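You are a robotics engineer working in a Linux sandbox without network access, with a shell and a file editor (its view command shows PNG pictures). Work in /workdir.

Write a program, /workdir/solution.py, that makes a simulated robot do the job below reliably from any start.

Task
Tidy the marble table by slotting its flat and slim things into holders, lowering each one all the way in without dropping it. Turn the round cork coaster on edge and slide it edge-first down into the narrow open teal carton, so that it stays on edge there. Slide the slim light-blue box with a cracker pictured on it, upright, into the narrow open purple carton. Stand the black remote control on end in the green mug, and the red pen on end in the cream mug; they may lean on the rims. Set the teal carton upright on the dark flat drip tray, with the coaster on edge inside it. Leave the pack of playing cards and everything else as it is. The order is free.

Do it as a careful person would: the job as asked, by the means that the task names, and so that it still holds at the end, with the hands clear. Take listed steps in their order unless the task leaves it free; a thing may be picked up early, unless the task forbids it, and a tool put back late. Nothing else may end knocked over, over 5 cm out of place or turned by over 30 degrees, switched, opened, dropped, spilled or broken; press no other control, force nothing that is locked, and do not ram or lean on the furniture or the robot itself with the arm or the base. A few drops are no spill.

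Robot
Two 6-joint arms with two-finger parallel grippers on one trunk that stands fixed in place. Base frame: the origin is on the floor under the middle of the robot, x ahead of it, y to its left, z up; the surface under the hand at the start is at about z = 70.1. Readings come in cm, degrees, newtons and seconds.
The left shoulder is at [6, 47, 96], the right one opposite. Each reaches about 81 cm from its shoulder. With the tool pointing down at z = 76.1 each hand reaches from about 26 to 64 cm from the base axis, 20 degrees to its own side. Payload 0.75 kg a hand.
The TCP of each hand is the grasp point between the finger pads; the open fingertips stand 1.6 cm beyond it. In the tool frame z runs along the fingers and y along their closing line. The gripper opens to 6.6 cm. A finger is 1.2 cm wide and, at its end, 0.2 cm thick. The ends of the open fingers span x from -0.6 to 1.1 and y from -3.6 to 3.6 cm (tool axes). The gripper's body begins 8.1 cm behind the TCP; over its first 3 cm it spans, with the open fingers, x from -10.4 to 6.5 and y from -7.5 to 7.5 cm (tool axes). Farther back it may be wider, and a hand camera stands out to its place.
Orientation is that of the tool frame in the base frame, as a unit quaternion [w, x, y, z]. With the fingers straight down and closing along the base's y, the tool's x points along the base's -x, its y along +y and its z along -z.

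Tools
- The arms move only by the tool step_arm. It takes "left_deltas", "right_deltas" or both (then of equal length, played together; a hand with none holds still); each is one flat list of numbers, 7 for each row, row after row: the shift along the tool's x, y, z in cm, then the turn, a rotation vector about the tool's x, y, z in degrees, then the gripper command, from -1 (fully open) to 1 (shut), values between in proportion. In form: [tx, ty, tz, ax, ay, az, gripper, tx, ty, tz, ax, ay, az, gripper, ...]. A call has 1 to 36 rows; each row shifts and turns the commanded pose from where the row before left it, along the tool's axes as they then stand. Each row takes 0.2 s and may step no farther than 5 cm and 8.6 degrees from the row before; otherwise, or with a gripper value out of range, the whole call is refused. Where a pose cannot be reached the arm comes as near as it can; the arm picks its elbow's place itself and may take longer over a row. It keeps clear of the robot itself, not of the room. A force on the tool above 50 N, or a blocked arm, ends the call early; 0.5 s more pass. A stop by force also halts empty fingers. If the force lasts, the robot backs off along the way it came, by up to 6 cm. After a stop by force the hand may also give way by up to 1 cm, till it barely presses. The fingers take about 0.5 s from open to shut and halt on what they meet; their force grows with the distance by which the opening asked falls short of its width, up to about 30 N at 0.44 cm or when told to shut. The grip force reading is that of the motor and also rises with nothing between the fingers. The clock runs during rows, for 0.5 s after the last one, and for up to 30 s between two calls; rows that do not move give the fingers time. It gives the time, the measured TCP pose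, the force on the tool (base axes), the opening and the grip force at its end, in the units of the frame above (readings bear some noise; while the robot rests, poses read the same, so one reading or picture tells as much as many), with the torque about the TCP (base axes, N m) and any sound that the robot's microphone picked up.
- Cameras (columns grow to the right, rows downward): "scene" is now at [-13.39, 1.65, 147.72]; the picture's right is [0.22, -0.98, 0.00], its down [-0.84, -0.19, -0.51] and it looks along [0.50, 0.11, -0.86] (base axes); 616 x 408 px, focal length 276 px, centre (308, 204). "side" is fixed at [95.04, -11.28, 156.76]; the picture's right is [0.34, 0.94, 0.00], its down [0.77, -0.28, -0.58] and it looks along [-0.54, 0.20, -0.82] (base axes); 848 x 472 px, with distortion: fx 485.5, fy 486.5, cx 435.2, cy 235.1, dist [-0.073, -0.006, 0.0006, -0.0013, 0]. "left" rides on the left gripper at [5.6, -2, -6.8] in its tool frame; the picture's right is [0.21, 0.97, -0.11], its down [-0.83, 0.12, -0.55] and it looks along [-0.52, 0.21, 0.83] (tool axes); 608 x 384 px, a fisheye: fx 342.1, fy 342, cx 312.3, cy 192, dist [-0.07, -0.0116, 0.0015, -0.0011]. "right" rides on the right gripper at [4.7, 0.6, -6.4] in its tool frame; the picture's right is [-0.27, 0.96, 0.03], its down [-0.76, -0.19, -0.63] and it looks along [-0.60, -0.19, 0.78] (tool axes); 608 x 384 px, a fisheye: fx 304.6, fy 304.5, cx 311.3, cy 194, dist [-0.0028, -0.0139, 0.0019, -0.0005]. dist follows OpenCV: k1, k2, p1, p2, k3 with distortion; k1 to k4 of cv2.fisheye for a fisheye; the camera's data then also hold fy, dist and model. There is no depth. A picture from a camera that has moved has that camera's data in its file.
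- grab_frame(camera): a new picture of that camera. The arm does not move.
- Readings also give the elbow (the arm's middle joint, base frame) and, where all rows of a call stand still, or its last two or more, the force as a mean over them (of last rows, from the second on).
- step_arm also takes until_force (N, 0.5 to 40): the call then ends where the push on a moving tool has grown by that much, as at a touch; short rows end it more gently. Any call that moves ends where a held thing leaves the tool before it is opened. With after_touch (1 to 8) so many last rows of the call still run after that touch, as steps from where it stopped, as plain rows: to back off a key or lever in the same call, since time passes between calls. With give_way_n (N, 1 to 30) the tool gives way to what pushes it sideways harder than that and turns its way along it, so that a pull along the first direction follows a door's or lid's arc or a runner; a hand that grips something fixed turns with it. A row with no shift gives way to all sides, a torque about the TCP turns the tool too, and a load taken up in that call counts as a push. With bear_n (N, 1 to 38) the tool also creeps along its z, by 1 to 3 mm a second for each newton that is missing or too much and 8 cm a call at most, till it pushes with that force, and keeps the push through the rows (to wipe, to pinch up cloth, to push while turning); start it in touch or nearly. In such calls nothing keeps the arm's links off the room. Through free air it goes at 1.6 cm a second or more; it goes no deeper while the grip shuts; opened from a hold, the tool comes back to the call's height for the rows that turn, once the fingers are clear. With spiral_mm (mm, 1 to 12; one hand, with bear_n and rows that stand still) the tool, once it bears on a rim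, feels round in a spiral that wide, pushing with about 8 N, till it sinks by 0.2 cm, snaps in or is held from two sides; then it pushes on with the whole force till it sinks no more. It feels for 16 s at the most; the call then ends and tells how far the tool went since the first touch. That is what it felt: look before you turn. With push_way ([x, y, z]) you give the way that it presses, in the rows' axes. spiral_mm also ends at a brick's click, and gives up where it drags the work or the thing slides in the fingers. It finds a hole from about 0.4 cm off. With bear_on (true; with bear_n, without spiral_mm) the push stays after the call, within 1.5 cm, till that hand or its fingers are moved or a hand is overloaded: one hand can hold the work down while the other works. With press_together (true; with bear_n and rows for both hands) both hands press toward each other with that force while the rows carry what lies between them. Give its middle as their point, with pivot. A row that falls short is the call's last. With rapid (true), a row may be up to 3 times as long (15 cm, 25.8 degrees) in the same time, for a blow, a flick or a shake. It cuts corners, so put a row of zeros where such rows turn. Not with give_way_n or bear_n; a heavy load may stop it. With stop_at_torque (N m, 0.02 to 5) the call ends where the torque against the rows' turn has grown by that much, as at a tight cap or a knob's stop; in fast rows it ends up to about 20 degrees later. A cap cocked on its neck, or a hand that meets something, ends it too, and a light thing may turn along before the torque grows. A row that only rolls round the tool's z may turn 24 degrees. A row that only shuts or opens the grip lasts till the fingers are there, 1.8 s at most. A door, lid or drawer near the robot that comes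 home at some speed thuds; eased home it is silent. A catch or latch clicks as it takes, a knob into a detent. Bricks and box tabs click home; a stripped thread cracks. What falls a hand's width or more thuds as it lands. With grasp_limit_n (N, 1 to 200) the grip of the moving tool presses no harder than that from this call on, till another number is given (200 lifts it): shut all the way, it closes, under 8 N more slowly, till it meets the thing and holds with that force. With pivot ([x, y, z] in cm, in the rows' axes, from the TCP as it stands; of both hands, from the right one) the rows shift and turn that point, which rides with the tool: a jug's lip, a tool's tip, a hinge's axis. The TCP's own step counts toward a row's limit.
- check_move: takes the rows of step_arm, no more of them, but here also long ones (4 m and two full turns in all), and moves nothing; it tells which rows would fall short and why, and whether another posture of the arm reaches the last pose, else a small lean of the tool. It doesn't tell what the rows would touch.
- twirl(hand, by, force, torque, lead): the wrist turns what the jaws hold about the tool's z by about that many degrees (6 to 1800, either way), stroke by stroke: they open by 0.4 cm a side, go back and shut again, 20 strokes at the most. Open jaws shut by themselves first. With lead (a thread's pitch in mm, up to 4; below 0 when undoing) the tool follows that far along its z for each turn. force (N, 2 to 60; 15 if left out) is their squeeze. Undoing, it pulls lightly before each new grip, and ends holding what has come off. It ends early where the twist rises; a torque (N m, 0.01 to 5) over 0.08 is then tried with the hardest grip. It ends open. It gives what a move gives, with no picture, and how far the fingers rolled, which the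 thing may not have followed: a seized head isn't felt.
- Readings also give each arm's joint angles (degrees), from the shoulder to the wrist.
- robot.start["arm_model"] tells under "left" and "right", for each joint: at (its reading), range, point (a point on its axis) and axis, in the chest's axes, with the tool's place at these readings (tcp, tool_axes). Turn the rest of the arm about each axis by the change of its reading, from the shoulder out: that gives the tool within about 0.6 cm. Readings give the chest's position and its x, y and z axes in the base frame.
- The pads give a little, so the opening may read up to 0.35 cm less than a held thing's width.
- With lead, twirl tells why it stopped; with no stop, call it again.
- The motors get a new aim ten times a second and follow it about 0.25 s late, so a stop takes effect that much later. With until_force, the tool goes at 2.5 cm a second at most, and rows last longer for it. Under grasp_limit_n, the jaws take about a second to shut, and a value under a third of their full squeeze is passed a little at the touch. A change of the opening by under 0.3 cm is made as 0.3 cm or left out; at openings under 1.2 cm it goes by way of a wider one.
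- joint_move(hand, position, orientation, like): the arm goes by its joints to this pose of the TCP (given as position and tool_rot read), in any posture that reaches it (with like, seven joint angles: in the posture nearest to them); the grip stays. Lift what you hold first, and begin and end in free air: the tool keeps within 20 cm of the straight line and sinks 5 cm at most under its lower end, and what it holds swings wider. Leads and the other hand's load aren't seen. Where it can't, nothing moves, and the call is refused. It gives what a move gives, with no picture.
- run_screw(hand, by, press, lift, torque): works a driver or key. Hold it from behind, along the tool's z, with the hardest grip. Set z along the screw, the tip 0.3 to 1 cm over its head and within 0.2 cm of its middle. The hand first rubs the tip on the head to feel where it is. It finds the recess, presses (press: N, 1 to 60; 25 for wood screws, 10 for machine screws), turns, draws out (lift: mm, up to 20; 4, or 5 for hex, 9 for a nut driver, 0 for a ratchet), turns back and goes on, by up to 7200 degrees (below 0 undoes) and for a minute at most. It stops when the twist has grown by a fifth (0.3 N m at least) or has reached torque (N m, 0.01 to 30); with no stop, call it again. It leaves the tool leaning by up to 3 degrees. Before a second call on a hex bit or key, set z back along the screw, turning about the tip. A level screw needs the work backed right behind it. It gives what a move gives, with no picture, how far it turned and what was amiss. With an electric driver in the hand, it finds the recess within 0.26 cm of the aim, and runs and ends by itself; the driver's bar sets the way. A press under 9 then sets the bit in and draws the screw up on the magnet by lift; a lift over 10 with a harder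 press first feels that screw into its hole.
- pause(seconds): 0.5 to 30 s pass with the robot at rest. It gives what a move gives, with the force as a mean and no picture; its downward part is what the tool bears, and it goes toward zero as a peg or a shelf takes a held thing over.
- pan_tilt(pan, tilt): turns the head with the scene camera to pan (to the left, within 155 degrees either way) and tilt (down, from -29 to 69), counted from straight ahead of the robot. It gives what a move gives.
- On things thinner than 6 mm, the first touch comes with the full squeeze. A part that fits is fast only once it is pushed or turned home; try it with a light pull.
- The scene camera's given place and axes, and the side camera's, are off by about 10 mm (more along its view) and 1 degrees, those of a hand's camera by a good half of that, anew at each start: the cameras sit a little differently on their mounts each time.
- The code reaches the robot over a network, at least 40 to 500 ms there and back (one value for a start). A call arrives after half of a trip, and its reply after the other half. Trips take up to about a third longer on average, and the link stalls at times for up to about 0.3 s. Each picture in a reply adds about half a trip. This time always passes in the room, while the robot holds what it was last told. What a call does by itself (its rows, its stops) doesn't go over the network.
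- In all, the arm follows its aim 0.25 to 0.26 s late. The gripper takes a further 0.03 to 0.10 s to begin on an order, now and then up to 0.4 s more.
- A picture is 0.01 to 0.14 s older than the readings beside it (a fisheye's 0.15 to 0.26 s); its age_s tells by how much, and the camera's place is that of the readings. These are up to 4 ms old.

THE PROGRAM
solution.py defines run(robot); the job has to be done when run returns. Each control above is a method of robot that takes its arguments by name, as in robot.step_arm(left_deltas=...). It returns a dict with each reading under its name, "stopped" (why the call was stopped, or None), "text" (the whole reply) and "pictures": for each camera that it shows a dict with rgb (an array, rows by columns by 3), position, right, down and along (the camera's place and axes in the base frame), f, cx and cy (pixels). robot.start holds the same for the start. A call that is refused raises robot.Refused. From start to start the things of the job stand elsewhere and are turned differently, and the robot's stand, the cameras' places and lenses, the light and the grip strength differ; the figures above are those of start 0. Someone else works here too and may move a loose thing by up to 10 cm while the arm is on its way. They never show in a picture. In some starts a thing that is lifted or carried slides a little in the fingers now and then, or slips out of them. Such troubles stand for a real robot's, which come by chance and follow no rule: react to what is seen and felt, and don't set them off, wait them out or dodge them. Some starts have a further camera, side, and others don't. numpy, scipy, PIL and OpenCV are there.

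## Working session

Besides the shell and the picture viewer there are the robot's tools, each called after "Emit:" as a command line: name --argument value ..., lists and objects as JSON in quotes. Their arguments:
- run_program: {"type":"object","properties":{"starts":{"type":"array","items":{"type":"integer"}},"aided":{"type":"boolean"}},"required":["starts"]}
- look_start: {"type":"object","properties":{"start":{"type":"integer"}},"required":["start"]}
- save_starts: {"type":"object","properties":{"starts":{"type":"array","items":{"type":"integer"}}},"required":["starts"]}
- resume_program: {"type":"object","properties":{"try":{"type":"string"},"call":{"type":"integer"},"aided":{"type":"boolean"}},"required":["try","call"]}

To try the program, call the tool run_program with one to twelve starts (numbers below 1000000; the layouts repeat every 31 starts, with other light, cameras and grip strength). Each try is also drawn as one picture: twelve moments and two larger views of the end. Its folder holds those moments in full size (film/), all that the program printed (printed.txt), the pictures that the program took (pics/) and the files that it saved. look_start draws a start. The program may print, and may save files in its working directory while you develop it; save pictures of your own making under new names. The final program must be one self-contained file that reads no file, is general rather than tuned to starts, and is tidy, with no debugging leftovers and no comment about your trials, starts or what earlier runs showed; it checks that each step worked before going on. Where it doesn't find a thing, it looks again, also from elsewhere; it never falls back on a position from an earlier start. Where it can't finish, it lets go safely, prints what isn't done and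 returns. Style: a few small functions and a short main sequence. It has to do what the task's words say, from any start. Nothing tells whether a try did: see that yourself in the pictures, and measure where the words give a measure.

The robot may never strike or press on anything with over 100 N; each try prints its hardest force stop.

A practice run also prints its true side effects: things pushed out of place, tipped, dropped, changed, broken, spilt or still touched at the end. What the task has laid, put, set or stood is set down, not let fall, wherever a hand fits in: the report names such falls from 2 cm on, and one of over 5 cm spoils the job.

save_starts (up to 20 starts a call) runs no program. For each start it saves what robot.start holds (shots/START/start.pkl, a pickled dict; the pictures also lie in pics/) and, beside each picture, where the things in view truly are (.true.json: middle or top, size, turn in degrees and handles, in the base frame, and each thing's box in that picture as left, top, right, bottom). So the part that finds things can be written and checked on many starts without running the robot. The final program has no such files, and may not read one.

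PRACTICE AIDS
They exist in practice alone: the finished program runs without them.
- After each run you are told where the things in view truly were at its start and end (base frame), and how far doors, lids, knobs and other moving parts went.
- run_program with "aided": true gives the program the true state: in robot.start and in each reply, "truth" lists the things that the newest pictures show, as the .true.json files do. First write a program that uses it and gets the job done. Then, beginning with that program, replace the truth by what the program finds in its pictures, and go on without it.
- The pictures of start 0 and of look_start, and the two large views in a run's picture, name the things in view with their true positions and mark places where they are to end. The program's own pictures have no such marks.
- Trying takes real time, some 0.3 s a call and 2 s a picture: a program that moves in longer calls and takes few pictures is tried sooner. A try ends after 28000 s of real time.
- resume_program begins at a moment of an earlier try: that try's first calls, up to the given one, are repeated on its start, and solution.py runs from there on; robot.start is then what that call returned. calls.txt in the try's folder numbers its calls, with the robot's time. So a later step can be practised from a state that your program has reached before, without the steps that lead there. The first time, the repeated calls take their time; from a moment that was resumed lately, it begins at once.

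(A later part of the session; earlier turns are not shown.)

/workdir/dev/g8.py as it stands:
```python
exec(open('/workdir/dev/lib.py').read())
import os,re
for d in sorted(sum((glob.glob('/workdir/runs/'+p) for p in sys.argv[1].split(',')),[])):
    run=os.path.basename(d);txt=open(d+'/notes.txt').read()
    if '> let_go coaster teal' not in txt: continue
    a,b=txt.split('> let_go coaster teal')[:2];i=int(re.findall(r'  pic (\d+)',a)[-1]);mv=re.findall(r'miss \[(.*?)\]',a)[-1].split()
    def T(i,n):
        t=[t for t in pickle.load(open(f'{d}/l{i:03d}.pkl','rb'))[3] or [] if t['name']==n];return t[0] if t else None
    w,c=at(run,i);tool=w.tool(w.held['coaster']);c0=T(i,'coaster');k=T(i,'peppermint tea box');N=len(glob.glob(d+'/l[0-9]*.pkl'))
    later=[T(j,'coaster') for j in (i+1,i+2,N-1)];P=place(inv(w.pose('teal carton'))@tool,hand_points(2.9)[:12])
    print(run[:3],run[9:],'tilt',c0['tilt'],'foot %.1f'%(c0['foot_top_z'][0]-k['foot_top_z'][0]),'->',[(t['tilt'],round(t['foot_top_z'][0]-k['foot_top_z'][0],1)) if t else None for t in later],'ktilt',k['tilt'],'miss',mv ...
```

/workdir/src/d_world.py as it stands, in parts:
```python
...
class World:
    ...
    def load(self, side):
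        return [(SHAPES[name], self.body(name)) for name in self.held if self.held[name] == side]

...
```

Emit:
run_program --starts '[42,54,86,108,109,110,111,112]' --aided true

```text
start 42: the program ran to its end; ended at 739 s after 323 calls; force stops 0; side effects: none; picture: runs/027_start42/film.png
truly, at the start (base frame, cm): remote control middle [22.4, -3.9, 71.6], turned -178.0 degrees; mug top [35.5, -26.7, 71.5], turned -74.0 degrees; pen middle [24.8, 12.9, 71.3], turned -153.0 degrees; mug top [53.7, -9.0, 71.5], turned 74.0 degrees; coaster middle [36.8, 26.0, 78.3], turned -91.0 degrees; tea carton top [40.1, 5.1, 71.0], turned 103.0 degrees; cracker box middle [39.6, 48.6, 76.8], turned 42.0 degrees; tea carton top [36.8, 26.0, 71.0], turned -1.0 degrees; peppermint tea box middle [40.1, 5.1, 74.4], turned 103.0 degrees; drip tray middle [62.2, 13.2, 71.5], turned 12.0 degrees; pack of cards middle [34.9, -7.0, 81.3], turned -91.0 degrees; mug middle [38.2, -7.0, 75.5], turned -1.0 degrees; berry tea box middle [36.8, 26.0, 74.4], turned -1.0 degrees; embossed glass middle [50.7, 38.2, 76.2], turned -6.0 degrees; embossed glass middle [59.9, 32.4, 76.2], turned -35.0 degrees; mug middle [36.0, -28.4, 75.5], turned -74.0 degrees
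truly, at the end (base frame, cm): remote control middle [35.4, -26.8, 80.2], turned 154.0 degrees; mug top [35.5, -26.7, 71.5], turned -74.0 degrees; pen middle [53.2, -8.3, 77.4], turned -89.0 degrees; mug top [53.7, -9.0, 71.5], turned 74.0 degrees; coaster middle [60.9, 14.9, 76.0], turned -170.0 degrees; tea carton top [59.9, 14.6, 71.3], turned -169.0 degrees; cracker box middle [37.2, 25.7, 77.1], turned 88.0 degrees; peppermint tea box middle [59.9, 14.6, 74.7], turned -169.0 degrees; drip tray middle [62.2, 13.2, 71.5], turned 12.0 degrees; embossed glass middle [48.6, 63.2, 76.2], turned -133.0 degrees
truly, parts that move: tea box flap turns from 0 (shut) to 160 (open) degrees: 80 at the start, 80 to 80 on the way, 80 at the end

start 54: the program ran to its end; ended at 1592 s after 627 calls; force stops 0; side effects: tea carton tipped; pen on the floor; cards was pushed out of place; tea carton is still touched; pen was dropped, not set down; picture: runs/027_start54/film.png
truly, at the start (base frame, cm): remote control middle [22.8, -10.0, 71.6], turned -7.0 degrees; mug top [29.9, -33.0, 71.5], turned -162.0 degrees; pen middle [24.9, 11.5, 71.3], turned 70.0 degrees; mug top [52.3, -12.2, 71.5], turned 18.0 degrees; coaster middle [39.5, 25.9, 78.8], turned -91.0 degrees; tea carton top [37.7, 10.8, 71.1], turned 64.0 degrees; cracker box middle [37.8, 37.1, 77.2], turned 12.0 degrees; tea carton top [39.5, 25.9, 71.1], turned -1.0 degrees; peppermint tea box middle [37.7, 10.8, 74.6], turned 64.0 degrees; drip tray middle [63.8, 11.8, 71.5], turned -171.0 degrees; pack of cards middle [37.5, -7.0, 81.1], turned -91.0 degrees; mug middle [40.7, -7.1, 75.5], turned -1.0 degrees; berry tea box middle [39.5, 25.9, 74.6], turned -1.0 degrees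; mug middle [54.0, -11.6, 75.5], turned 18.0 degrees; mug middle [28.2, -33.5, 75.5], turned -162.0 degrees; embossed glass middle [66.2, 31.3, 75.8], turned -30.0 degrees
truly, at the end (base frame, cm): remote control middle [29.5, -32.7, 80.2], turned -168.0 degrees; mug top [29.9, -33.0, 71.5], turned -162.0 degrees; pen middle [16.7, 12.3, 0.9], turned 64.0 degrees; mug top [52.3, -12.2, 71.5], turned 18.0 degrees; coaster middle [24.1, 70.9, 101.8], turned -137.0 degrees; cracker box middle [29.2, 35.2, 72.7], turned -167.0 degrees; tea carton top [39.4, 25.7, 71.1], turned -1.0 degrees; peppermint tea box middle [27.2, 70.8, 102.3], turned -125.0 degrees; drip tray middle [63.8, 11.8, 71.5], turned -171.0 degrees; embossed glass middle [50.1, 62.5, 75.8], turned -88.0 degrees
truly, parts that move: tea box flap turns from 0 (shut) to 160 (open) degrees: 79.9 at the start, 79.9 to 79.9 on the way, 79.9 at the end
Setback: the cracker box is not where it was.
Setback: the cracker box is nowhere to be seen.
Setback: the remote does not show where it should.
Setback: the remote is not where it was.
Setback: the remote is not where it was.
Setback: the fingers missed the pen.
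Setback: the pen is not where it was.
Setback: the pen is nowhere to be seen.
Setback: the cracker box is not where it was.
Setback: the cracker box is nowhere to be seen.
Setback: the pen is nowhere to be seen.
Not done: putting the cracker box in its place, the purple carton.
Not done: putting the pen in its place, the cream mug.

start 86: the program ran to its end; ended at 759 s after 325 calls; force stops 0; side effects: crackers box broken; picture: runs/027_start86/film.png
truly, at the start (base frame, cm): remote control middle [24.8, -5.6, 72.3], turned 174.0 degrees; mug top [33.1, -33.6, 72.1], turned -116.0 degrees; pen middle [39.4, 3.5, 71.9], turned 2.0 degrees; mug top [53.8, -9.2, 72.1], turned -14.0 degrees; coaster middle [43.6, 27.7, 79.3], turned -97.0 degrees; tea carton top [33.4, 15.1, 71.7], turned -92.0 degrees; cracker box middle [32.2, 49.3, 77.8], turned 16.0 degrees; tea carton top [43.6, 27.7, 71.7], turned -7.0 degrees; peppermint tea box middle [33.4, 15.1, 75.2], turned -92.0 degrees; drip tray middle [65.7, 12.2, 72.2], turned 82.0 degrees; pack of cards middle [38.2, -4.8, 81.9], turned -97.0 degrees; mug middle [41.4, -5.2, 76.2], turned -7.0 degrees; mug middle [55.5, -9.6, 76.2], turned -14.0 degrees; berry tea box middle [43.6, 27.7, 75.2], turned -7.0 degrees; embossed glass middle [59.6, 46.9, 76.5], turned -65.0 degrees; embossed glass middle [54.7, 58.5, 76.5], turned -40.0 degrees
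truly, at the end (base frame, cm): remote control middle [33.5, -32.0, 80.2], turned 166.0 degrees; mug top [33.1, -33.5, 72.1], turned -116.0 degrees; pen middle [54.5, -9.0, 78.0], turned -172.0 degrees; coaster middle [65.8, 12.7, 76.5], turned -80.0 degrees; tea carton top [65.1, 11.7, 72.0], turned -58.0 degrees; cracker box middle [43.6, 27.8, 78.1], turned 87.0 degrees; peppermint tea box middle [65.1, 11.7, 75.5], turned -58.0 degrees; drip tray middle [65.7, 12.2, 72.2], turned 82.0 degrees
Setback: the green mug or the load has shifted.
Setback: the green mug or the load has shifted.

start 108: the program ran to its end; ended at 617 s after 264 calls; force stops 0; side effects: none; picture: runs/027_start108/film.png
truly, at the start (base frame, cm): remote control middle [28.7, -3.4, 71.2], turned -157.0 degrees; pen middle [28.7, 15.8, 70.8], turned 76.0 degrees; mug top [55.2, -6.5, 71.0], turned 92.0 degrees; coaster middle [40.1, 34.7, 78.1], turned -87.0 degrees; cracker box middle [29.1, 47.1, 76.6], turned 122.0 degrees; tea carton top [40.1, 34.7, 70.6], turned 3.0 degrees; peppermint tea box middle [44.1, 18.5, 74.1], turned 89.0 degrees; drip tray middle [67.9, 23.7, 71.1], turned 8.0 degrees; pack of cards middle [40.4, 1.7, 80.9], turned -87.0 degrees; mug middle [43.6, 1.9, 75.1], turned 3.0 degrees; berry tea box middle [40.1, 34.7, 74.1], turned 3.0 degrees; mug middle [30.4, -24.8, 75.1], turned -138.0 degrees; mug middle [55.1, -4.7, 75.1], turned 92.0 degrees; embossed glass middle [52.8, 55.0, 75.4], turned 27.0 degrees; embossed glass middle [59.9, 41.2, 75.4], turned 78.0 degrees; crisp box middle [57.3, -28.6, 72.5], turned -80.0 degrees
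truly, at the end (base frame, cm): remote control middle [31.6, -23.7, 79.8], turned -164.0 degrees; mug top [31.7, -23.6, 71.0], turned -138.0 degrees; pen middle [55.9, -6.9, 77.0], turned -34.0 degrees; coaster middle [65.4, 25.0, 75.7], turned -171.0 degrees; tea carton top [65.4, 25.0, 70.9], turned -172.0 degrees; cracker box middle [40.3, 34.4, 76.9], turned -87.0 degrees; peppermint tea box middle [65.4, 25.0, 74.4], turned -172.0 degrees; drip tray middle [67.9, 23.7, 71.1], turned 8.0 degrees; embossed glass middle [51.2, 71.3, 75.4], turned -55.0 degrees
truly, parts that move: tea box flap turns from 0 (shut) to 160 (open) degrees: 79.9 at the start, 79.9 to 79.9 on the way, 79.9 at the end

start 109: the program ran to its end; ended at 521 s after 251 calls; force stops 0; side effects: none; picture: runs/027_start109/film.png
truly, at the start (base frame, cm): remote control middle [25.2, -8.6, 72.3], turned -158.0 degrees; mug top [34.8, -32.2, 72.1], turned 75.0 degrees; pen middle [32.5, 4.7, 71.9], turned 160.0 degrees; mug top [52.4, -12.4, 72.1], turned -73.0 degrees; coaster middle [41.5, 28.1, 79.3], turned -95.0 degrees; tea carton top [42.7, 15.1, 71.7], turned -19.0 degrees; cracker box middle [45.7, 38.8, 77.7], turned 172.0 degrees; peppermint tea box middle [42.7, 15.1, 75.2], turned -19.0 degrees; drip tray middle [65.6, 13.7, 72.2], turned -101.0 degrees; pack of cards middle [36.9, -4.6, 81.8], turned -95.0 degrees; mug middle [40.2, -4.9, 76.1], turned -5.0 degrees; mug middle [53.0, -14.2, 76.1], turned -73.0 degrees; berry tea box middle [41.5, 28.1, 75.2], turned -5.0 degrees; mug middle [35.3, -30.5, 76.1], turned 75.0 degrees; folded paper middle [62.5, -12.7, 71.9], its own corners [[63.1, -6.5, 72.7], [61.3, -19.0, 71.4], [62.0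, -19.1, 71.4], [63.6, -6.5, 72.7]], 100% lying open; crisp box middle [48.1, -36.0, 73.6], turned -108.0 degrees
truly, at the end (base frame, cm): remote control middle [34.6, -31.8, 80.8], turned 176.0 degrees; mug top [34.8, -32.2, 72.1], turned 75.0 degrees; pen middle [51.6, -13.1, 77.9], turned -158.0 degrees; mug top [52.4, -12.4, 72.1], turned -73.0 degrees; coaster middle [66.1, 13.8, 76.9], turned 115.0 degrees; tea carton top [66.3, 13.9, 72.0], turned -63.0 degrees; cracker box middle [41.7, 28.0, 78.0], turned -97.0 degrees; peppermint tea box middle [66.3, 13.9, 75.5], turned -63.0 degrees; drip tray middle [65.6, 13.7, 72.2], turned -101.0 degrees

start 110: the program ran to its end; ended at 621 s after 253 calls; force stops 0; side effects: none; picture: runs/027_start110/film.png
truly, at the start (base frame, cm): remote control middle [30.3, -12.7, 71.7], turned -175.0 degrees; pen middle [29.1, 5.6, 71.3], turned 106.0 degrees; coaster middle [40.4, 23.8, 78.3], turned -83.0 degrees; tea carton top [45.6, 9.3, 71.1], turned 116.0 degrees; cracker box middle [30.9, 40.4, 76.9], turned 167.0 degrees; tea carton top [40.4, 23.8, 71.1], turned 7.0 degrees; peppermint tea box middle [45.6, 9.3, 74.4], turned 116.0 degrees; drip tray middle [64.2, 15.9, 71.6], turned -156.0 degrees; pack of cards middle [42.8, -9.2, 81.3], turned -83.0 degrees; mug middle [46.0, -8.8, 75.6], turned 7.0 degrees; embossed glass middle [48.0, 46.6, 76.2], turned -56.0 degrees; embossed glass middle [61.0, 34.3, 76.2], turned 9.0 degrees; berry tea box middle [40.4, 23.8, 74.4], turned 7.0 degrees; mug middle [39.1, -32.8, 75.6], turned 173.0 degrees; mug middle [62.0, -11.2, 75.6], turned 109.0 degrees; embossed glass middle [54.4, 58.5, 76.2], turned -54.0 degrees
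truly, at the end (base frame, cm): remote control middle [40.9, -32.9, 80.3], turned -26.0 degrees; mug top [40.9, -33.0, 71.5], turned 173.0 degrees; pen middle [62.6, -13.6, 77.4], turned 82.0 degrees; coaster middle [61.9, 15.1, 75.9], turned -56.0 degrees; tea carton top [60.7, 16.2, 71.4], turned -157.0 degrees; cracker box middle [40.1, 23.7, 77.1], turned 98.0 degrees; peppermint tea box middle [60.7, 16.2, 74.7], turned -157.0 degrees; drip tray middle [64.2, 15.9, 71.6], turned -156.0 degrees; embossed glass middle [43.0, 59.4, 76.2], turned -36.0 degrees
truly, parts that move: tea box flap turns from 0 (shut) to 160 (open) degrees: 80 at the start, 80 to 80 on the way, 80 at the end

start 111: the program ran to its end; ended at 559 s after 262 calls; force stops 0; side effects: none; picture: runs/027_start111/film.png
truly, at the start (base frame, cm): remote control middle [25.4, -12.1, 71.5], turned -5.0 degrees; mug top [31.7, -34.6, 71.4], turned -12.0 degrees; pen middle [31.4, 18.9, 71.2], turned -39.0 degrees; mug top [52.7, -10.6, 71.4], turned 106.0 degrees; coaster middle [41.6, 27.9, 78.4], turned -94.0 degrees; tea carton top [33.1, 8.0, 71.0], turned -2.0 degrees; cracker box middle [39.8, 53.4, 76.9], turned -88.0 degrees; tea carton top [41.6, 27.9, 71.0], turned -4.0 degrees; peppermint tea box middle [33.1, 8.0, 74.4], turned -2.0 degrees; drip tray middle [65.3, 14.6, 71.4], turned 82.0 degrees; pack of cards middle [37.6, -4.9, 81.1], turned -94.0 degrees; berry tea box middle [41.6, 27.9, 74.4], turned -4.0 degrees; mug middle [40.9, -5.1, 75.4], turned -4.0 degrees; mug middle [52.2, -8.9, 75.4], turned 106.0 degrees; embossed glass middle [57.2, 47.1, 76.1], turned 30.0 degrees; embossed glass middle [64.5, 35.0, 76.1], turned 10.0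 degrees
truly, at the end (base frame, cm): remote control middle [30.6, -33.4, 79.4], turned -139.0 degrees; mug top [31.6, -34.6, 71.4], turned -12.0 degrees; pen middle [52.5, -11.5, 77.3], turned -95.0 degrees; mug top [52.7, -10.6, 71.4], turned 106.0 degrees; coaster middle [64.3, 14.6, 75.8], turned -152.0 degrees; tea carton top [65.2, 16.4, 71.3], turned 105.0 degrees; cracker box middle [41.9, 28.1, 77.2], turned -94.0 degrees; peppermint tea box middle [65.2, 16.4, 74.7], turned 105.0 degrees; drip tray middle [65.3, 14.6, 71.4], turned 82.0 degrees
truly, parts that move: left table drawer slides from 0 (shut) to 440 (open) mm: 0 at the start, 0 to 0 on the way, 0 at the end

start 112: the program ran to its end; ended at 553 s after 280 calls; force stops 0; side effects: none; picture: runs/027_start112/film.png
truly, at the start (base frame, cm): remote control middle [26.2, -3.2, 72.2], turned 179.0 degrees; mug top [41.9, -27.7, 72.0], turned 47.0 degrees; pen middle [35.3, 15.8, 71.8], turned -156.0 degrees; mug top [56.2, -11.6, 72.0], turned 10.0 degrees; coaster middle [38.1, 25.3, 79.3], turned -85.0 degrees; tea carton top [44.3, 7.0, 71.6], turned 168.0 degrees; cracker box middle [25.8, 40.0, 77.7], turned 162.0 degrees; tea carton top [38.1, 25.3, 71.6], turned 5.0 degrees; peppermint tea box middle [44.3, 7.0, 75.2], turned 168.0 degrees; drip tray middle [67.5, 15.8, 72.1], turned 111.0 degrees; pack of cards middle [39.5, -7.7, 81.8], turned -85.0 degrees; berry tea box middle [38.1, 25.3, 75.2], turned 5.0 degrees; mug middle [42.8, -7.4, 76.1], turned 5.0 degrees; mug middle [43.2, -26.4, 76.1], turned 47.0 degrees; embossed glass middle [49.5, 46.9, 76.2], turned -22.0 degrees; mug middle [57.9, -11.3, 76.1], turned 10.0 degrees
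truly, at the end (base frame, cm): remote control middle [42.0, -27.8, 80.8], turned 135.0 degrees; pen middle [56.6, -10.6, 77.9], turned 94.0 degrees; coaster middle [68.2, 14.6, 76.8], turned -58.0 degrees; tea carton top [67.4, 16.1, 71.9], turned 123.0 degrees; cracker box middle [38.1, 25.1, 78.0], turned -86.0 degrees; tea carton top [38.1, 25.1, 71.6], turned 4.0 degrees; peppermint tea box middle [67.4, 16.1, 75.5], turned 123.0 degrees; drip tray middle [67.5, 15.8, 72.1], turned 111.0 degrees; embossed glass middle [44.0, 58.8, 76.2], turned -74.0 degrees
truly, parts that move: bottle flip cap turns from 0 (shut) to 150 (open) degrees: 128 at the start, 128 to 128 on the way, 128 at the end
Setback: the remote does not show where it should.
```

```bash
cd /workdir && export OMP_NUM_THREADS=1; python3 dev/g8.py '027*' | head; grep -B8 -A10 "let_go coaster teal" runs/027_start54/notes.txt | cut -c1-150; echo; sed -n '/> pick cracker/,/PLAN remote/p' runs/027_start86/notes.txt | cut -c1-130
```

```text
027 108 tilt 90 foot 0.0 -> [(90, -1.1), (90, -1.1), (90, -1.1)] ktilt 0 miss 0.04 toolz -0.66 low 8.8 th 0.6 yaw 1.0
027 109 tilt 90 foot 0.3 -> [(90, -0.8), (90, -0.8), (90, -0.8)] ktilt 0 miss -0.04 toolz -0.68 low 9.4 th 0.6 yaw -2.0
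027 110 tilt 90 foot 1.8 -> [(72, 0.0), (72, 0.0), (72, 0.0)] ktilt 0 miss 0.06 toolz -0.71 low 9.4 th 0.6 yaw -73.0
027 111 tilt 88 foot 1.4 -> [(69, -0.1), (69, -0.1), (69, -0.1)] ktilt 0 miss 0.42 toolz -0.75 low 10.0 th 0.6 yaw 11.0
027 112 tilt 89 foot 1.0 -> [(90, -0.4), (90, -0.4), (90, -0.4)] ktilt 0 miss -0.06 toolz -0.71 low 9.6 th 0.6 yaw 2.0
027 42 tilt 90 foot 1.3 -> [(90, -0.5), (90, -0.5), (90, -0.5)] ktilt 0 miss 0.82 toolz -0.91 low 9.3 th 0.6 yaw 1.0
027 54 tilt 90 foot -0.7 -> [(89, 8.2), (89, 8.2), (93, 24.0)] ktilt 0 miss -0.18 toolz -0.89 low 7.8 th 0.6 yaw 1.0
027 86 tilt 89 foot -0.5 -> [(113, -1.6), (113, -1.6), (113, -1.6)] ktilt 0 miss -0.02 toolz -0.79 low 8.6 th 0.6 yaw 2.0
  pic 41 l 220 coas* teal tray   T:[ 2.2 -0.   4.6] err [ 0.  0. -0.] tilt 90 z74.9
  pic 42 r 220 coas* purp teal pen tray   T:[ 2.1 -0.   4.7] err [0.  0.  0.1] tilt 90 z74.9
confirm teal carton True [ 0.  -0.   0.   0.1  0.3  0.1] [-2.4  0.1  4.8 -0.1  0.4  0.1]
         move l 8 to [-40.  55.  55.  26.  51. 132.] miss [-0.08  0.14 -0.17] w 0.5
  pic 43 l 225 coas* teal crea tray   T:[ 2.1 -0.   4.7] err [ 0.1 -0.1  0.1] tilt 90 z70.4
  pic 44 r 225 coas* purp teal pen tray   T:[ 2.1 -0.1  4.6] err [ 0.1 -0.2 -0.3] tilt 90 z70.4
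confirm teal carton True [ 0.1 -0.1 -0.2  0.9  1.2 -0.2] [-0.3  0.   0.6  0.6  1.5  0.1]
         move l 4 to [-40.  56.  55.  26.  51. 131.] miss [-0.07  0.14 -0.18] w 0.5
> let_go coaster teal carton
         move l 1 to [-40.  56.  55.  26.  51. 131.] miss [-0.11  0.14 -0.29] w 4.42
         move l 13 to [-41.  45.  57.  24.  60. 134.] miss [-0.17 -0.12 -0.28] w 4.38
  pic 45 r 238 purp pen tray  
  pic 46 s 238 gree crac purp crea pen tray  
         move l 4 to [-37.  48.  45.  24.  68. 135.] miss [-0.12 -0.06  0.26] w 4.38
  pic 47 l 242 coas  
PLAN cracker box left 0.0 Plan False
         move r 39 to [-50. -14. 100.   0.  90.   0.] miss [ 0.12 -0.19  0.12] w 6.6
> pick cracker box
         move l 27 to [-20.   1. 112.   4.  71.  55.] miss [ 0.01  0.28 -0.03] w 4.56

> pick cracker box
         move l 41 to [  5. -14. 126.  -0.  71.  80.] miss [-0.15 -0.11  0.04] w 6.57
  pic 44 l 282 coas gree crac purp teal crea remo pen tray  
         move l 1 to [  5. -13. 125.  -1.  70.  78.] miss [0.28 0.04 0.4 ] w 6.57
         move l 4 to [  5.  -9. 130.  -1.  60.  78.] miss [ 0.17 -0.06  0.18] w 6.57
  pic 45 l 286 coas gree crac purp teal crea pen tray  
confirm cracker box True [-0.   0.  -0.  -0.   0.  -0.1] [ 0.1 -0.2  4.2  0.5  0.1 -0.2]
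         move l 4 to [  4.  -4. 134.  -1.  52.  78.] miss [-0.11 -0.02  0.  ] w 6.57
  pic 46 l 289 gree crac purp crea pen tray  
confirm cracker box True [ 0.  -0.  -0.   0.  -0.  -0.1] [ 0.   0.1 -0.1 -0.4 -0.  -0. ]
         move l 1 to [  5.  -4. 134.  -1.  52.  78.] miss [0.04 0.04 0.02] w 6.57
         move l 8 to [  5.   3. 137.  -1.  41.  78.] miss [0.14 0.04 0.01] w 6.57
  pic 47 l 294 gree crac purp pen tray  
confirm cracker box True [ 0.  -0.   0.   0.   0.  -0.1] [ 0.  -0.1 -0.   0.2 -0.1 -0.6]
         move l 1 to [  5.   3. 137.  -1.  41.  78.] miss [ 0.05  0.04 -0.12] w 3.45
  pic 48 l 300 crac* purp   T:[0.4 0.1 4.8] err [ 0.3  0.1 -0.2] tilt 0 z71.4
{'cracker box', 'purple carton'}
         move l 18 to [  4. -13. 125.  -1.  70.  78.] miss [-0.13  0.01 -0.27] w 3.42
  pic 49 l 305 crac* crea pen tray   T:[0.4 0.  4.9] err [ 0.2 -0.  -0. ] tilt 0 z84.4
> slot_in cracker box
         move l 27 to [-46.  21.  85.  -6.  70. -15.] miss [ 0.09  0.41 -0.28] w 3.42
  pic 50 l 313 gree crac* purp remo pen   T:[0.3 0.1 4.8] err [ 0.2  0.  -0.1] tilt 7 z82.1
         move l 8 to [-26.  16.  89.  -0.  76. -23.] miss [0.05 0.03 0.02] w 3.42
         move r 44 to [  62.   15.   67.  -26.   75. -128.] miss [-0.07 -0.17  0.03] w 6.6
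  pic 51 l 329 crac* purp crea pen   T:[0.2 0.1 4.8] err [ 0.1  0.1 -0. ] tilt 0 z84.2
  pic 52 r 329 crac* purp crea pen tray   T:[0.2 0.1 4.9] err [0.1 0.  0. ] tilt 0 z84.2
confirm purple carton True [-0.   0.  -0.   0.1  0.6 -0.1] [-0.1 -0.1 12.3 -0.3  0.5  0.5]
         move l 3 to [-26.  19.  92.  -0.  71. -23.] miss [0.03 0.01 0.13] w 3.42
  pic 53 l 332 crac* purp crea pen   T:[0.1 0.1 4.9] err [-0.   0.1  0.1] tilt 0 z80.8
  pic 54 r 332 crac* purp crea pen tray   T:[0.1 0.1 5. ] err [-0.   0.1  0.1] tilt 0 z80.8
confirm purple carton True [ 0.   0.   0.   0.2  0.1 -0. ] [ 0.1 -0.   0.2  0.2  0.2 -0.1]
         move l 1 to [-26.  19.  93.  -1.  71. -23.] miss [ 0.05  0.06 -0.07] w 3.42
         move l 6 to [-26.  21.  95.  -1.  66. -23.] miss [ 0.07 -0.07  0.07] w 3.42
  pic 55 l 338 crac* purp pen   T:[0.2 0.1 5. ] err [0.  0.  0.2] tilt 0 z77.4
  pic 56 r 338 crac* purp crea pen tray   T:[0.2 0.1 5. ] err [0.1 0.  0.2] tilt 0 z77.4
confirm purple carton True [ 0.   0.  -0.  -0.1  0.3 -0.1] [ 0.   0.1  5.5 -0.2  0.5 -0.1]
         move l 8 to [-26.  25.  98.  -1.  59. -23.] miss [ 0.05 -0.01  0.07] w 3.42
  pic 57 l 343 crac* purp   T:[0.2 0.1 4.9] err [0.  0.1 0.1] tilt 0 z73.2
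  pic 58 r 343 crac* purp crea pen tray   T:[0.2 0.1 5. ] err [0.1 0.1 0.1] tilt 0 z73.2
confirm purple carton True [ 0.   0.  -0.   0.   0.  -0.3] [ 0.1  0.1  1.2 -0.1  0.3 -0.1]
         move l 4 to [-26.  27.  98.  -1.  57. -23.] miss [ 0.04 -0.02 -0.  ] w 3.42
> let_go cracker box purple carton
         move l 1 to [-26.  27.  98.  -1.  57. -23.] miss [ 0.08 -0.04 -0.08] w 6.22
         move l 13 to [-26.  18.  91.  -1.  73. -23.] miss [ 0.1  -0.04  0.2 ] w 6.22
  pic 59 r 352 crac purp crea pen tray  
PLAN remote left 3.7 Push False
```

```bash
cd /workdir && export OMP_NUM_THREADS=1; cat > dev/g9.py <<'EOF'
# cracker box: width and grip force while held
import pickle,glob,sys,re,os
for d in sorted(sum((glob.glob('/workdir/runs/'+p) for p in sys.argv[1].split(',')),[])):
    if not os.path.exists(d+'/notes.txt'): continue
    I=[int(i) for i in re.findall(r'  pic (\d+) .*crac\*',open(d+'/notes.txt').read())]
    o=[];sz=None
    for i in I[:1]+I[1:2]+I[-1:]:
        if not os.path.exists(f'{d}/l{i:03d}.pkl'): continue
        c,p,st,tr=pickle.load(open(f'{d}/l{i:03d}.pkl','rb'));s=pickle.loads(st);r=s['reply'];side=s['held']['cracker box']
        o.append((r[side+'_width'],r[side+'_grip_force']));sz=([t['size'] for t in tr or [] if t['name']=='cracker box']+[sz])[0]
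    if o: print(os.path.basename(d)[:3],os.path.basename(d)[9:],side[0],sz and sz[0],o)
EOF
python3 dev/g9.py '01[5-9]*,02*' | head -60; cat runs/027_start86/printed.txt | head; ls runs/027_start86 | grep -v '^[lo][0-9]'
```

```text
016 6 l 3.7 [(3.57, 3.9), (3.57, 4.7), (3.57, 4.3)]
016 7 l 3.9 [(3.88, 4.1), (3.85, 4.2), (3.85, 3.9)]
016 8 l 3.8 [(3.7, 3.5), (3.7, 2.9), (3.7, 2.6)]
016 9 l 3.8 [(3.61, 3.2), (3.61, 3.1), (3.61, 2.9)]
017 14 l 3.8 [(3.63, 2.9), (3.63, 2.6), (3.63, 2.6)]
017 15 l 3.8 [(3.74, 4.3), (3.74, 4.4), (3.74, 4.4)]
017 16 l 3.9 [(3.83, 4.8), (3.83, 3.8), (3.83, 4.1)]
017 17 l 3.7 [(3.5, 4.6), (3.5, 4.6), (3.5, 5.3)]
017 18 l 3.8 [(3.74, 6.1), (3.74, 6.5), (3.74, 5.9)]
017 19 l 3.9 [(3.82, 4.2), (3.82, 4.7), (3.82, 4.2)]
017 20 l 4.0 [(3.82, 6.1), (3.82, 6.2), (3.82, 6.5)]
017 21 l 3.9 [(3.85, 4.1), (3.85, 4.8), (3.85, 4.3)]
017 23 l 4.0 [(3.89, 3.3), (3.89, 3.4), (3.89, 3.9)]
017 24 l 3.9 [(3.88, 2.3), (3.88, 2.5), (3.88, 2.8)]
017 25 l 3.8 [(3.74, 3.9), (3.74, 4.3), (3.74, 4.3)]
017 26 r 3.8 [(3.71, 3.4), (3.71, 3.5), (3.71, 4.3)]
019 101 l 3.8 [(3.76, 3.6), (3.76, 3.5), (3.78, 3.1)]
019 102 l 3.8 [(3.74, 6.0), (3.74, 5.7), (3.77, 4.9)]
020 104 l 3.7 [(3.68, 2.9), (3.71, 2.9), (3.68, 2.9)]
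020 106 r 3.7 [(3.67, 2.7), (3.65, 5.2), (3.65, 5.2)]
020 107 l 3.8 [(3.68, 3.3), (3.68, 2.6), (3.68, 2.8)]
022 104 l 3.7 [(3.68, 3.2), (3.68, 3.9), (3.65, 6.2)]
023 39 l 3.8 [(3.67, 6.1), (3.67, 6.0), (3.67, 5.9)]
023 42 l 3.7 [(3.6, 2.9), (3.6, 3.3), (3.6, 3.5)]
023 54 l 4.0 [(3.86, 4.4), (3.86, 3.9), (3.86, 3.7)]
023 55 l 3.9 [(3.71, 4.1), (3.71, 3.8), (3.71, 4.0)]
023 70 l 3.8 [(3.71, 4.9), (3.71, 5.1), (3.71, 5.1)]
023 73 l 3.7 [(3.67, 5.7), (3.67, 6.3), (3.67, 5.9)]
023 85 l 4.0 [(3.89, 5.1), (3.89, 5.2), (3.89, 5.1)]
023 86 l 3.9 [(3.63, 3.0), (3.63, 3.4), (3.63, 3.8)]
027 108 l 3.8 [(3.74, 5.9), (3.74, 6.2), (3.74, 6.2)]
027 109 l 3.9 [(3.86, 6.6), (3.86, 6.2), (3.86, 6.2)]
027 110 l 3.7 [(3.63, 4.7), (3.63, 5.1), (3.63, 4.6)]
027 111 l 3.8 [(3.72, 4.3), (3.72, 3.9), (3.72, 4.4)]
027 112 l 3.9 [(3.89, 2.2), (3.89, 2.9), (3.89, 3.2)]
027 42 l 3.7 [(3.56, 5.2), (3.56, 5.0), (3.56, 4.5)]
027 86 l 3.9 [(3.42, 4.0), (3.42, 4.1), (3.42, 3.8)]
Setback: the green mug or the load has shifted.
Setback: the green mug or the load has shifted.
calls.txt
film
film.png
notes.txt
pics
printed.txt
solution.py
```

```bash
cd /workdir && awk '$2>290 && $2<306' runs/027_start86/calls.txt; cat > solution.py <<'EOF'
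def run(robot):
    def mv(g,n=2,**o):
        r=robot.step_arm(left_deltas=[0,0,0,0,0,0,g]*n,**o);print(g,o,r['time_s'],r['left_width'],r['left_grip_force']);return r
    for f in (1.5,2,2.5,3,3.5,4):
        mv(1,grasp_limit_n=f)
    mv(1,20)
    for f in (1.5,2,3,4,4,1.5):
        mv(-1);mv(1,grasp_limit_n=f)
EOF
```

```text
126 291.5 s step_arm
127 294.0 s step_arm
128 294.3 s grab_frame
129 298.4 s step_arm
130 299.6 s step_arm
131 299.8 s grab_frame
132 304.9 s step_arm
133 305.2 s grab_frame
```

Emit:
resume_program --try "027_start86" --call 128

```text
start 86: the program ran to its end; ended at 339 s after 19 calls; force stops 0; side effects: crackers box broken; crackers box is still touched; picture: runs/028_start86/film.png
truly, at the start (base frame, cm): remote control middle [24.8, -5.6, 72.3], turned 174.0 degrees; mug top [33.1, -33.6, 72.1], turned -116.0 degrees; pen middle [39.4, 3.5, 71.9], turned 2.0 degrees; mug top [53.8, -9.2, 72.1], turned -14.0 degrees; coaster middle [43.6, 27.7, 79.3], turned -97.0 degrees; tea carton top [33.4, 15.1, 71.7], turned -92.0 degrees; cracker box middle [32.2, 49.3, 77.8], turned 16.0 degrees; tea carton top [43.6, 27.7, 71.7], turned -7.0 degrees; peppermint tea box middle [33.4, 15.1, 75.2], turned -92.0 degrees; drip tray middle [65.7, 12.2, 72.2], turned 82.0 degrees; pack of cards middle [38.2, -4.8, 81.9], turned -97.0 degrees; mug middle [41.4, -5.2, 76.2], turned -7.0 degrees; mug middle [55.5, -9.6, 76.2], turned -14.0 degrees; berry tea box middle [43.6, 27.7, 75.2], turned -7.0 degrees; embossed glass middle [59.6, 46.9, 76.5], turned -65.0 degrees; embossed glass middle [54.7, 58.5, 76.5], turned -40.0 degrees
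truly, at the end (base frame, cm): remote control middle [24.8, -5.6, 72.3], turned 174.0 degrees; mug top [33.1, -33.6, 72.1], turned -116.0 degrees; pen middle [39.4, 3.5, 71.9], turned 2.0 degrees; mug top [53.8, -9.2, 72.1], turned -14.0 degrees; coaster middle [65.8, 12.7, 76.5], turned -80.0 degrees; tea carton top [65.1, 11.7, 72.0], turned -58.0 degrees; cracker box middle [32.2, 49.4, 77.8], turned 15.0 degrees; tea carton top [43.6, 27.8, 71.7], turned -7.0 degrees; peppermint tea box middle [65.1, 11.7, 75.5], turned -58.0 degrees; drip tray middle [65.7, 12.2, 72.2], turned 82.0 degrees; embossed glass middle [54.7, 58.5, 76.5], turned -40.0 degrees; berry tea box middle [43.6, 27.8, 75.2], turned -7.0 degrees; embossed glass middle [59.6, 46.9, 76.5], turned -65.0 degrees; embossed glass middle [66.0, 35.8, 76.5], turned -4.0 degrees; embossed glass middle [70.2, 49.1, 76.5], turned -24.0 degrees
1 {'grasp_limit_n': 1.5} 297.2 3.72 3.8
1 {'grasp_limit_n': 2} 298.9 3.44 3.1
1 {'grasp_limit_n': 2.5} 300.1 3.44 3.7
1 {'grasp_limit_n': 3} 301.2 3.44 3.1
1 {'grasp_limit_n': 3.5} 302.4 3.44 3.3
1 {'grasp_limit_n': 4} 303.6 3.44 3.4
1 {} 308.3 3.44 3.2
-1 {} 310.1 6.6 0.0
1 {'grasp_limit_n': 1.5} 313.4 3.42 4.0
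-1 {} 315.2 6.6 0.0
1 {'grasp_limit_n': 2} 318.4 3.44 3.1
-1 {} 320.2 6.6 0.0
1 {'grasp_limit_n': 3} 323.6 3.42 3.6
-1 {} 325.0 6.6 0.1
1 {'grasp_limit_n': 4} 328.2 3.42 4.1
-1 {} 330.0 6.6 0.1
1 {'grasp_limit_n': 4} 333.4 3.42 3.8
-1 {} 335.1 6.6 0.0
1 {'grasp_limit_n': 1.5} 338.5 3.42 3.3
```

```bash
cd /workdir && cat > solution.py <<'EOF'
def run(robot):
    def mv(g,n=2,**o):
        r=robot.step_arm(left_deltas=[0,0,0,0,0,0,g]*n,**o);return r['time_s'],r['left_width'],r['left_grip_force']
    for f in (1,1,1,1.5,1.5,1.5,2,2,2,3,3):
        a=mv(1,grasp_limit_n=f);b=mv(1);c=mv(1,15);print(f,a,b,c);mv(-1)
        if c[1]<3.5:break
EOF
```

```text
(no output)
```

Emit:
resume_program --try "027_start86" --call 128

```text
start 86: the program ran to its end; ended at 403 s after 44 calls; force stops 0; side effects: none; picture: runs/029_start86/film.png
truly, at the start (base frame, cm): remote control middle [24.8, -5.6, 72.3], turned 174.0 degrees; mug top [33.1, -33.6, 72.1], turned -116.0 degrees; pen middle [39.4, 3.5, 71.9], turned 2.0 degrees; mug top [53.8, -9.2, 72.1], turned -14.0 degrees; coaster middle [43.6, 27.7, 79.3], turned -97.0 degrees; tea carton top [33.4, 15.1, 71.7], turned -92.0 degrees; cracker box middle [32.2, 49.3, 77.8], turned 16.0 degrees; tea carton top [43.6, 27.7, 71.7], turned -7.0 degrees; peppermint tea box middle [33.4, 15.1, 75.2], turned -92.0 degrees; drip tray middle [65.7, 12.2, 72.2], turned 82.0 degrees; pack of cards middle [38.2, -4.8, 81.9], turned -97.0 degrees; mug middle [41.4, -5.2, 76.2], turned -7.0 degrees; mug middle [55.5, -9.6, 76.2], turned -14.0 degrees; berry tea box middle [43.6, 27.7, 75.2], turned -7.0 degrees; embossed glass middle [59.6, 46.9, 76.5], turned -65.0 degrees; embossed glass middle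 [54.7, 58.5, 76.5], turned -40.0 degrees
truly, at the end (base frame, cm): remote control middle [24.8, -5.6, 72.3], turned 174.0 degrees; mug top [33.1, -33.6, 72.1], turned -116.0 degrees; pen middle [39.4, 3.5, 71.9], turned 2.0 degrees; mug top [53.8, -9.2, 72.1], turned -14.0 degrees; coaster middle [65.8, 12.7, 76.5], turned -80.0 degrees; tea carton top [65.1, 11.7, 72.0], turned -58.0 degrees; cracker box middle [32.3, 49.4, 77.8], turned 16.0 degrees; tea carton top [43.6, 27.8, 71.7], turned -7.0 degrees; peppermint tea box middle [65.1, 11.7, 75.5], turned -58.0 degrees; drip tray middle [65.7, 12.2, 72.2], turned 82.0 degrees; embossed glass middle [54.7, 58.5, 76.5], turned -40.0 degrees; berry tea box middle [43.6, 27.8, 75.2], turned -7.0 degrees; embossed glass middle [59.6, 46.9, 76.5], turned -65.0 degrees; embossed glass middle [66.0, 35.8, 76.5], turned -4.0 degrees; embossed glass middle [70.2, 49.1, 76.5], turned -24.0 degrees
1 (297.2, 3.67, 6.1) (298.3, 3.58, 3.4) (302.1, 3.58, 3.6)
1 (307.1, 3.63, 1.7) (308.2, 3.63, 1.8) (312.0, 3.63, 1.6)
1 (316.9, 3.64, 1.9) (318.0, 3.64, 1.6) (321.8, 3.64, 2.0)
1.5 (326.3, 3.64, 1.5) (327.5, 3.64, 1.6) (331.2, 3.64, 1.1)
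1.5 (336.1, 3.64, 1.4) (337.3, 3.64, 1.4) (341.0, 3.64, 1.3)
1.5 (345.6, 3.64, 0.9) (346.8, 3.64, 1.2) (350.5, 3.64, 1.9)
2 (355.9, 3.57, 3.5) (357.1, 3.58, 3.2) (360.9, 3.58, 3.7)
2 (365.8, 3.58, 2.5) (366.9, 3.58, 3.5) (370.7, 3.58, 3.4)
2 (375.0, 3.63, 2.1) (376.2, 3.63, 1.9) (379.9, 3.63, 1.3)
3 (385.2, 3.55, 3.1) (386.4, 3.55, 2.7) (390.1, 3.55, 2.8)
3 (395.9, 3.51, 3.1) (397.2, 3.49, 2.3) (401.0, 3.49, 2.9)
```

```bash
cd /workdir && cat > solution.py <<'EOF'
import numpy as np
def run(robot):
    def mv(ws,**o):
        r=robot.step_arm(left_deltas=[x for w in ws for x in [0,0,0,0,0,0,float(1-2*w/6.6)]],**o);return r['time_s'],r['left_width'],r['left_grip_force']
    for w in np.arange(4.1,3.4,-0.05):
        a=mv([w+0.4,w]);print(round(w,2),a)
        if a[2]>3.5:break
    for f in (2,3,4): print('limit',f,mv([0,0],grasp_limit_n=f),mv([0]*10))
    mv([5,5],grasp_limit_n=200)
    for w in np.arange(4.0,3.4,-0.05):
        a=mv([w+0.4,w]);print(round(w,2),a)
        if a[2]>5.5:break
EOF
```

```text
(no output)
```

Emit:
resume_program --try "027_start86" --call 128

```text
start 86: the program ran to its end; ended at 352 s after 28 calls; force stops 0; side effects: crackers box is still touched; picture: runs/030_start86/film.png
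truly, at the start (base frame, cm): remote control middle [24.8, -5.6, 72.3], turned 174.0 degrees; mug top [33.1, -33.6, 72.1], turned -116.0 degrees; pen middle [39.4, 3.5, 71.9], turned 2.0 degrees; mug top [53.8, -9.2, 72.1], turned -14.0 degrees; coaster middle [43.6, 27.7, 79.3], turned -97.0 degrees; tea carton top [33.4, 15.1, 71.7], turned -92.0 degrees; cracker box middle [32.2, 49.3, 77.8], turned 16.0 degrees; tea carton top [43.6, 27.7, 71.7], turned -7.0 degrees; peppermint tea box middle [33.4, 15.1, 75.2], turned -92.0 degrees; drip tray middle [65.7, 12.2, 72.2], turned 82.0 degrees; pack of cards middle [38.2, -4.8, 81.9], turned -97.0 degrees; mug middle [41.4, -5.2, 76.2], turned -7.0 degrees; mug middle [55.5, -9.6, 76.2], turned -14.0 degrees; berry tea box middle [43.6, 27.7, 75.2], turned -7.0 degrees; embossed glass middle [59.6, 46.9, 76.5], turned -65.0 degrees; embossed glass middle [54.7, 58.5, 76.5], turned -40.0 degrees
truly, at the end (base frame, cm): remote control middle [24.8, -5.6, 72.3], turned 174.0 degrees; mug top [33.1, -33.6, 72.1], turned -116.0 degrees; pen middle [39.4, 3.5, 71.9], turned 2.0 degrees; mug top [53.8, -9.2, 72.1], turned -14.0 degrees; coaster middle [65.8, 12.7, 76.5], turned -80.0 degrees; tea carton top [65.1, 11.7, 72.0], turned -58.0 degrees; cracker box middle [32.1, 49.4, 77.8], turned 17.0 degrees; tea carton top [43.6, 27.8, 71.7], turned -7.0 degrees; peppermint tea box middle [65.1, 11.7, 75.5], turned -58.0 degrees; drip tray middle [65.7, 12.2, 72.2], turned 82.0 degrees; embossed glass middle [54.7, 58.5, 76.5], turned -40.0 degrees; berry tea box middle [43.6, 27.8, 75.2], turned -7.0 degrees; embossed glass middle [59.6, 46.9, 76.5], turned -65.0 degrees; embossed glass middle [66.0, 35.8, 76.5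], turned -4.0 degrees; embossed glass middle [70.2, 49.1, 76.5], turned -24.0 degrees
4.1 (296.0, 4.06, 0.0)
4.05 (297.9, 4.06, 0.0)
4.0 (299.6, 3.98, 0.1)
3.95 (301.4, 3.98, 0.1)
3.9 (303.5, 3.87, 0.3)
3.85 (309.9, 3.89, 0.6)
3.8 (312.0, 3.83, 1.4)
3.75 (314.1, 3.79, 1.4)
3.7 (316.6, 3.76, 2.6)
3.65 (318.2, 3.67, 5.6)
limit 2 (319.3, 3.66, 2.7) (322.1, 3.64, 2.7)
limit 3 (323.2, 3.64, 3.3) (326.0, 3.64, 2.8)
limit 4 (327.1, 3.64, 2.7) (329.9, 3.64, 2.7)
4.0 (332.6, 3.94, 0.0)
3.95 (334.4, 3.93, 0.1)
3.9 (336.1, 3.94, 0.1)
3.85 (337.9, 3.85, 0.0)
3.8 (339.5, 3.84, 0.2)
3.75 (341.6, 3.76, 0.9)
3.7 (344.1, 3.7, 1.6)
3.65 (346.3, 3.67, 2.3)
3.6 (348.3, 3.64, 2.8)
3.55 (350.0, 3.64, 3.1)
3.5 (351.6, 3.58, 5.8)
```

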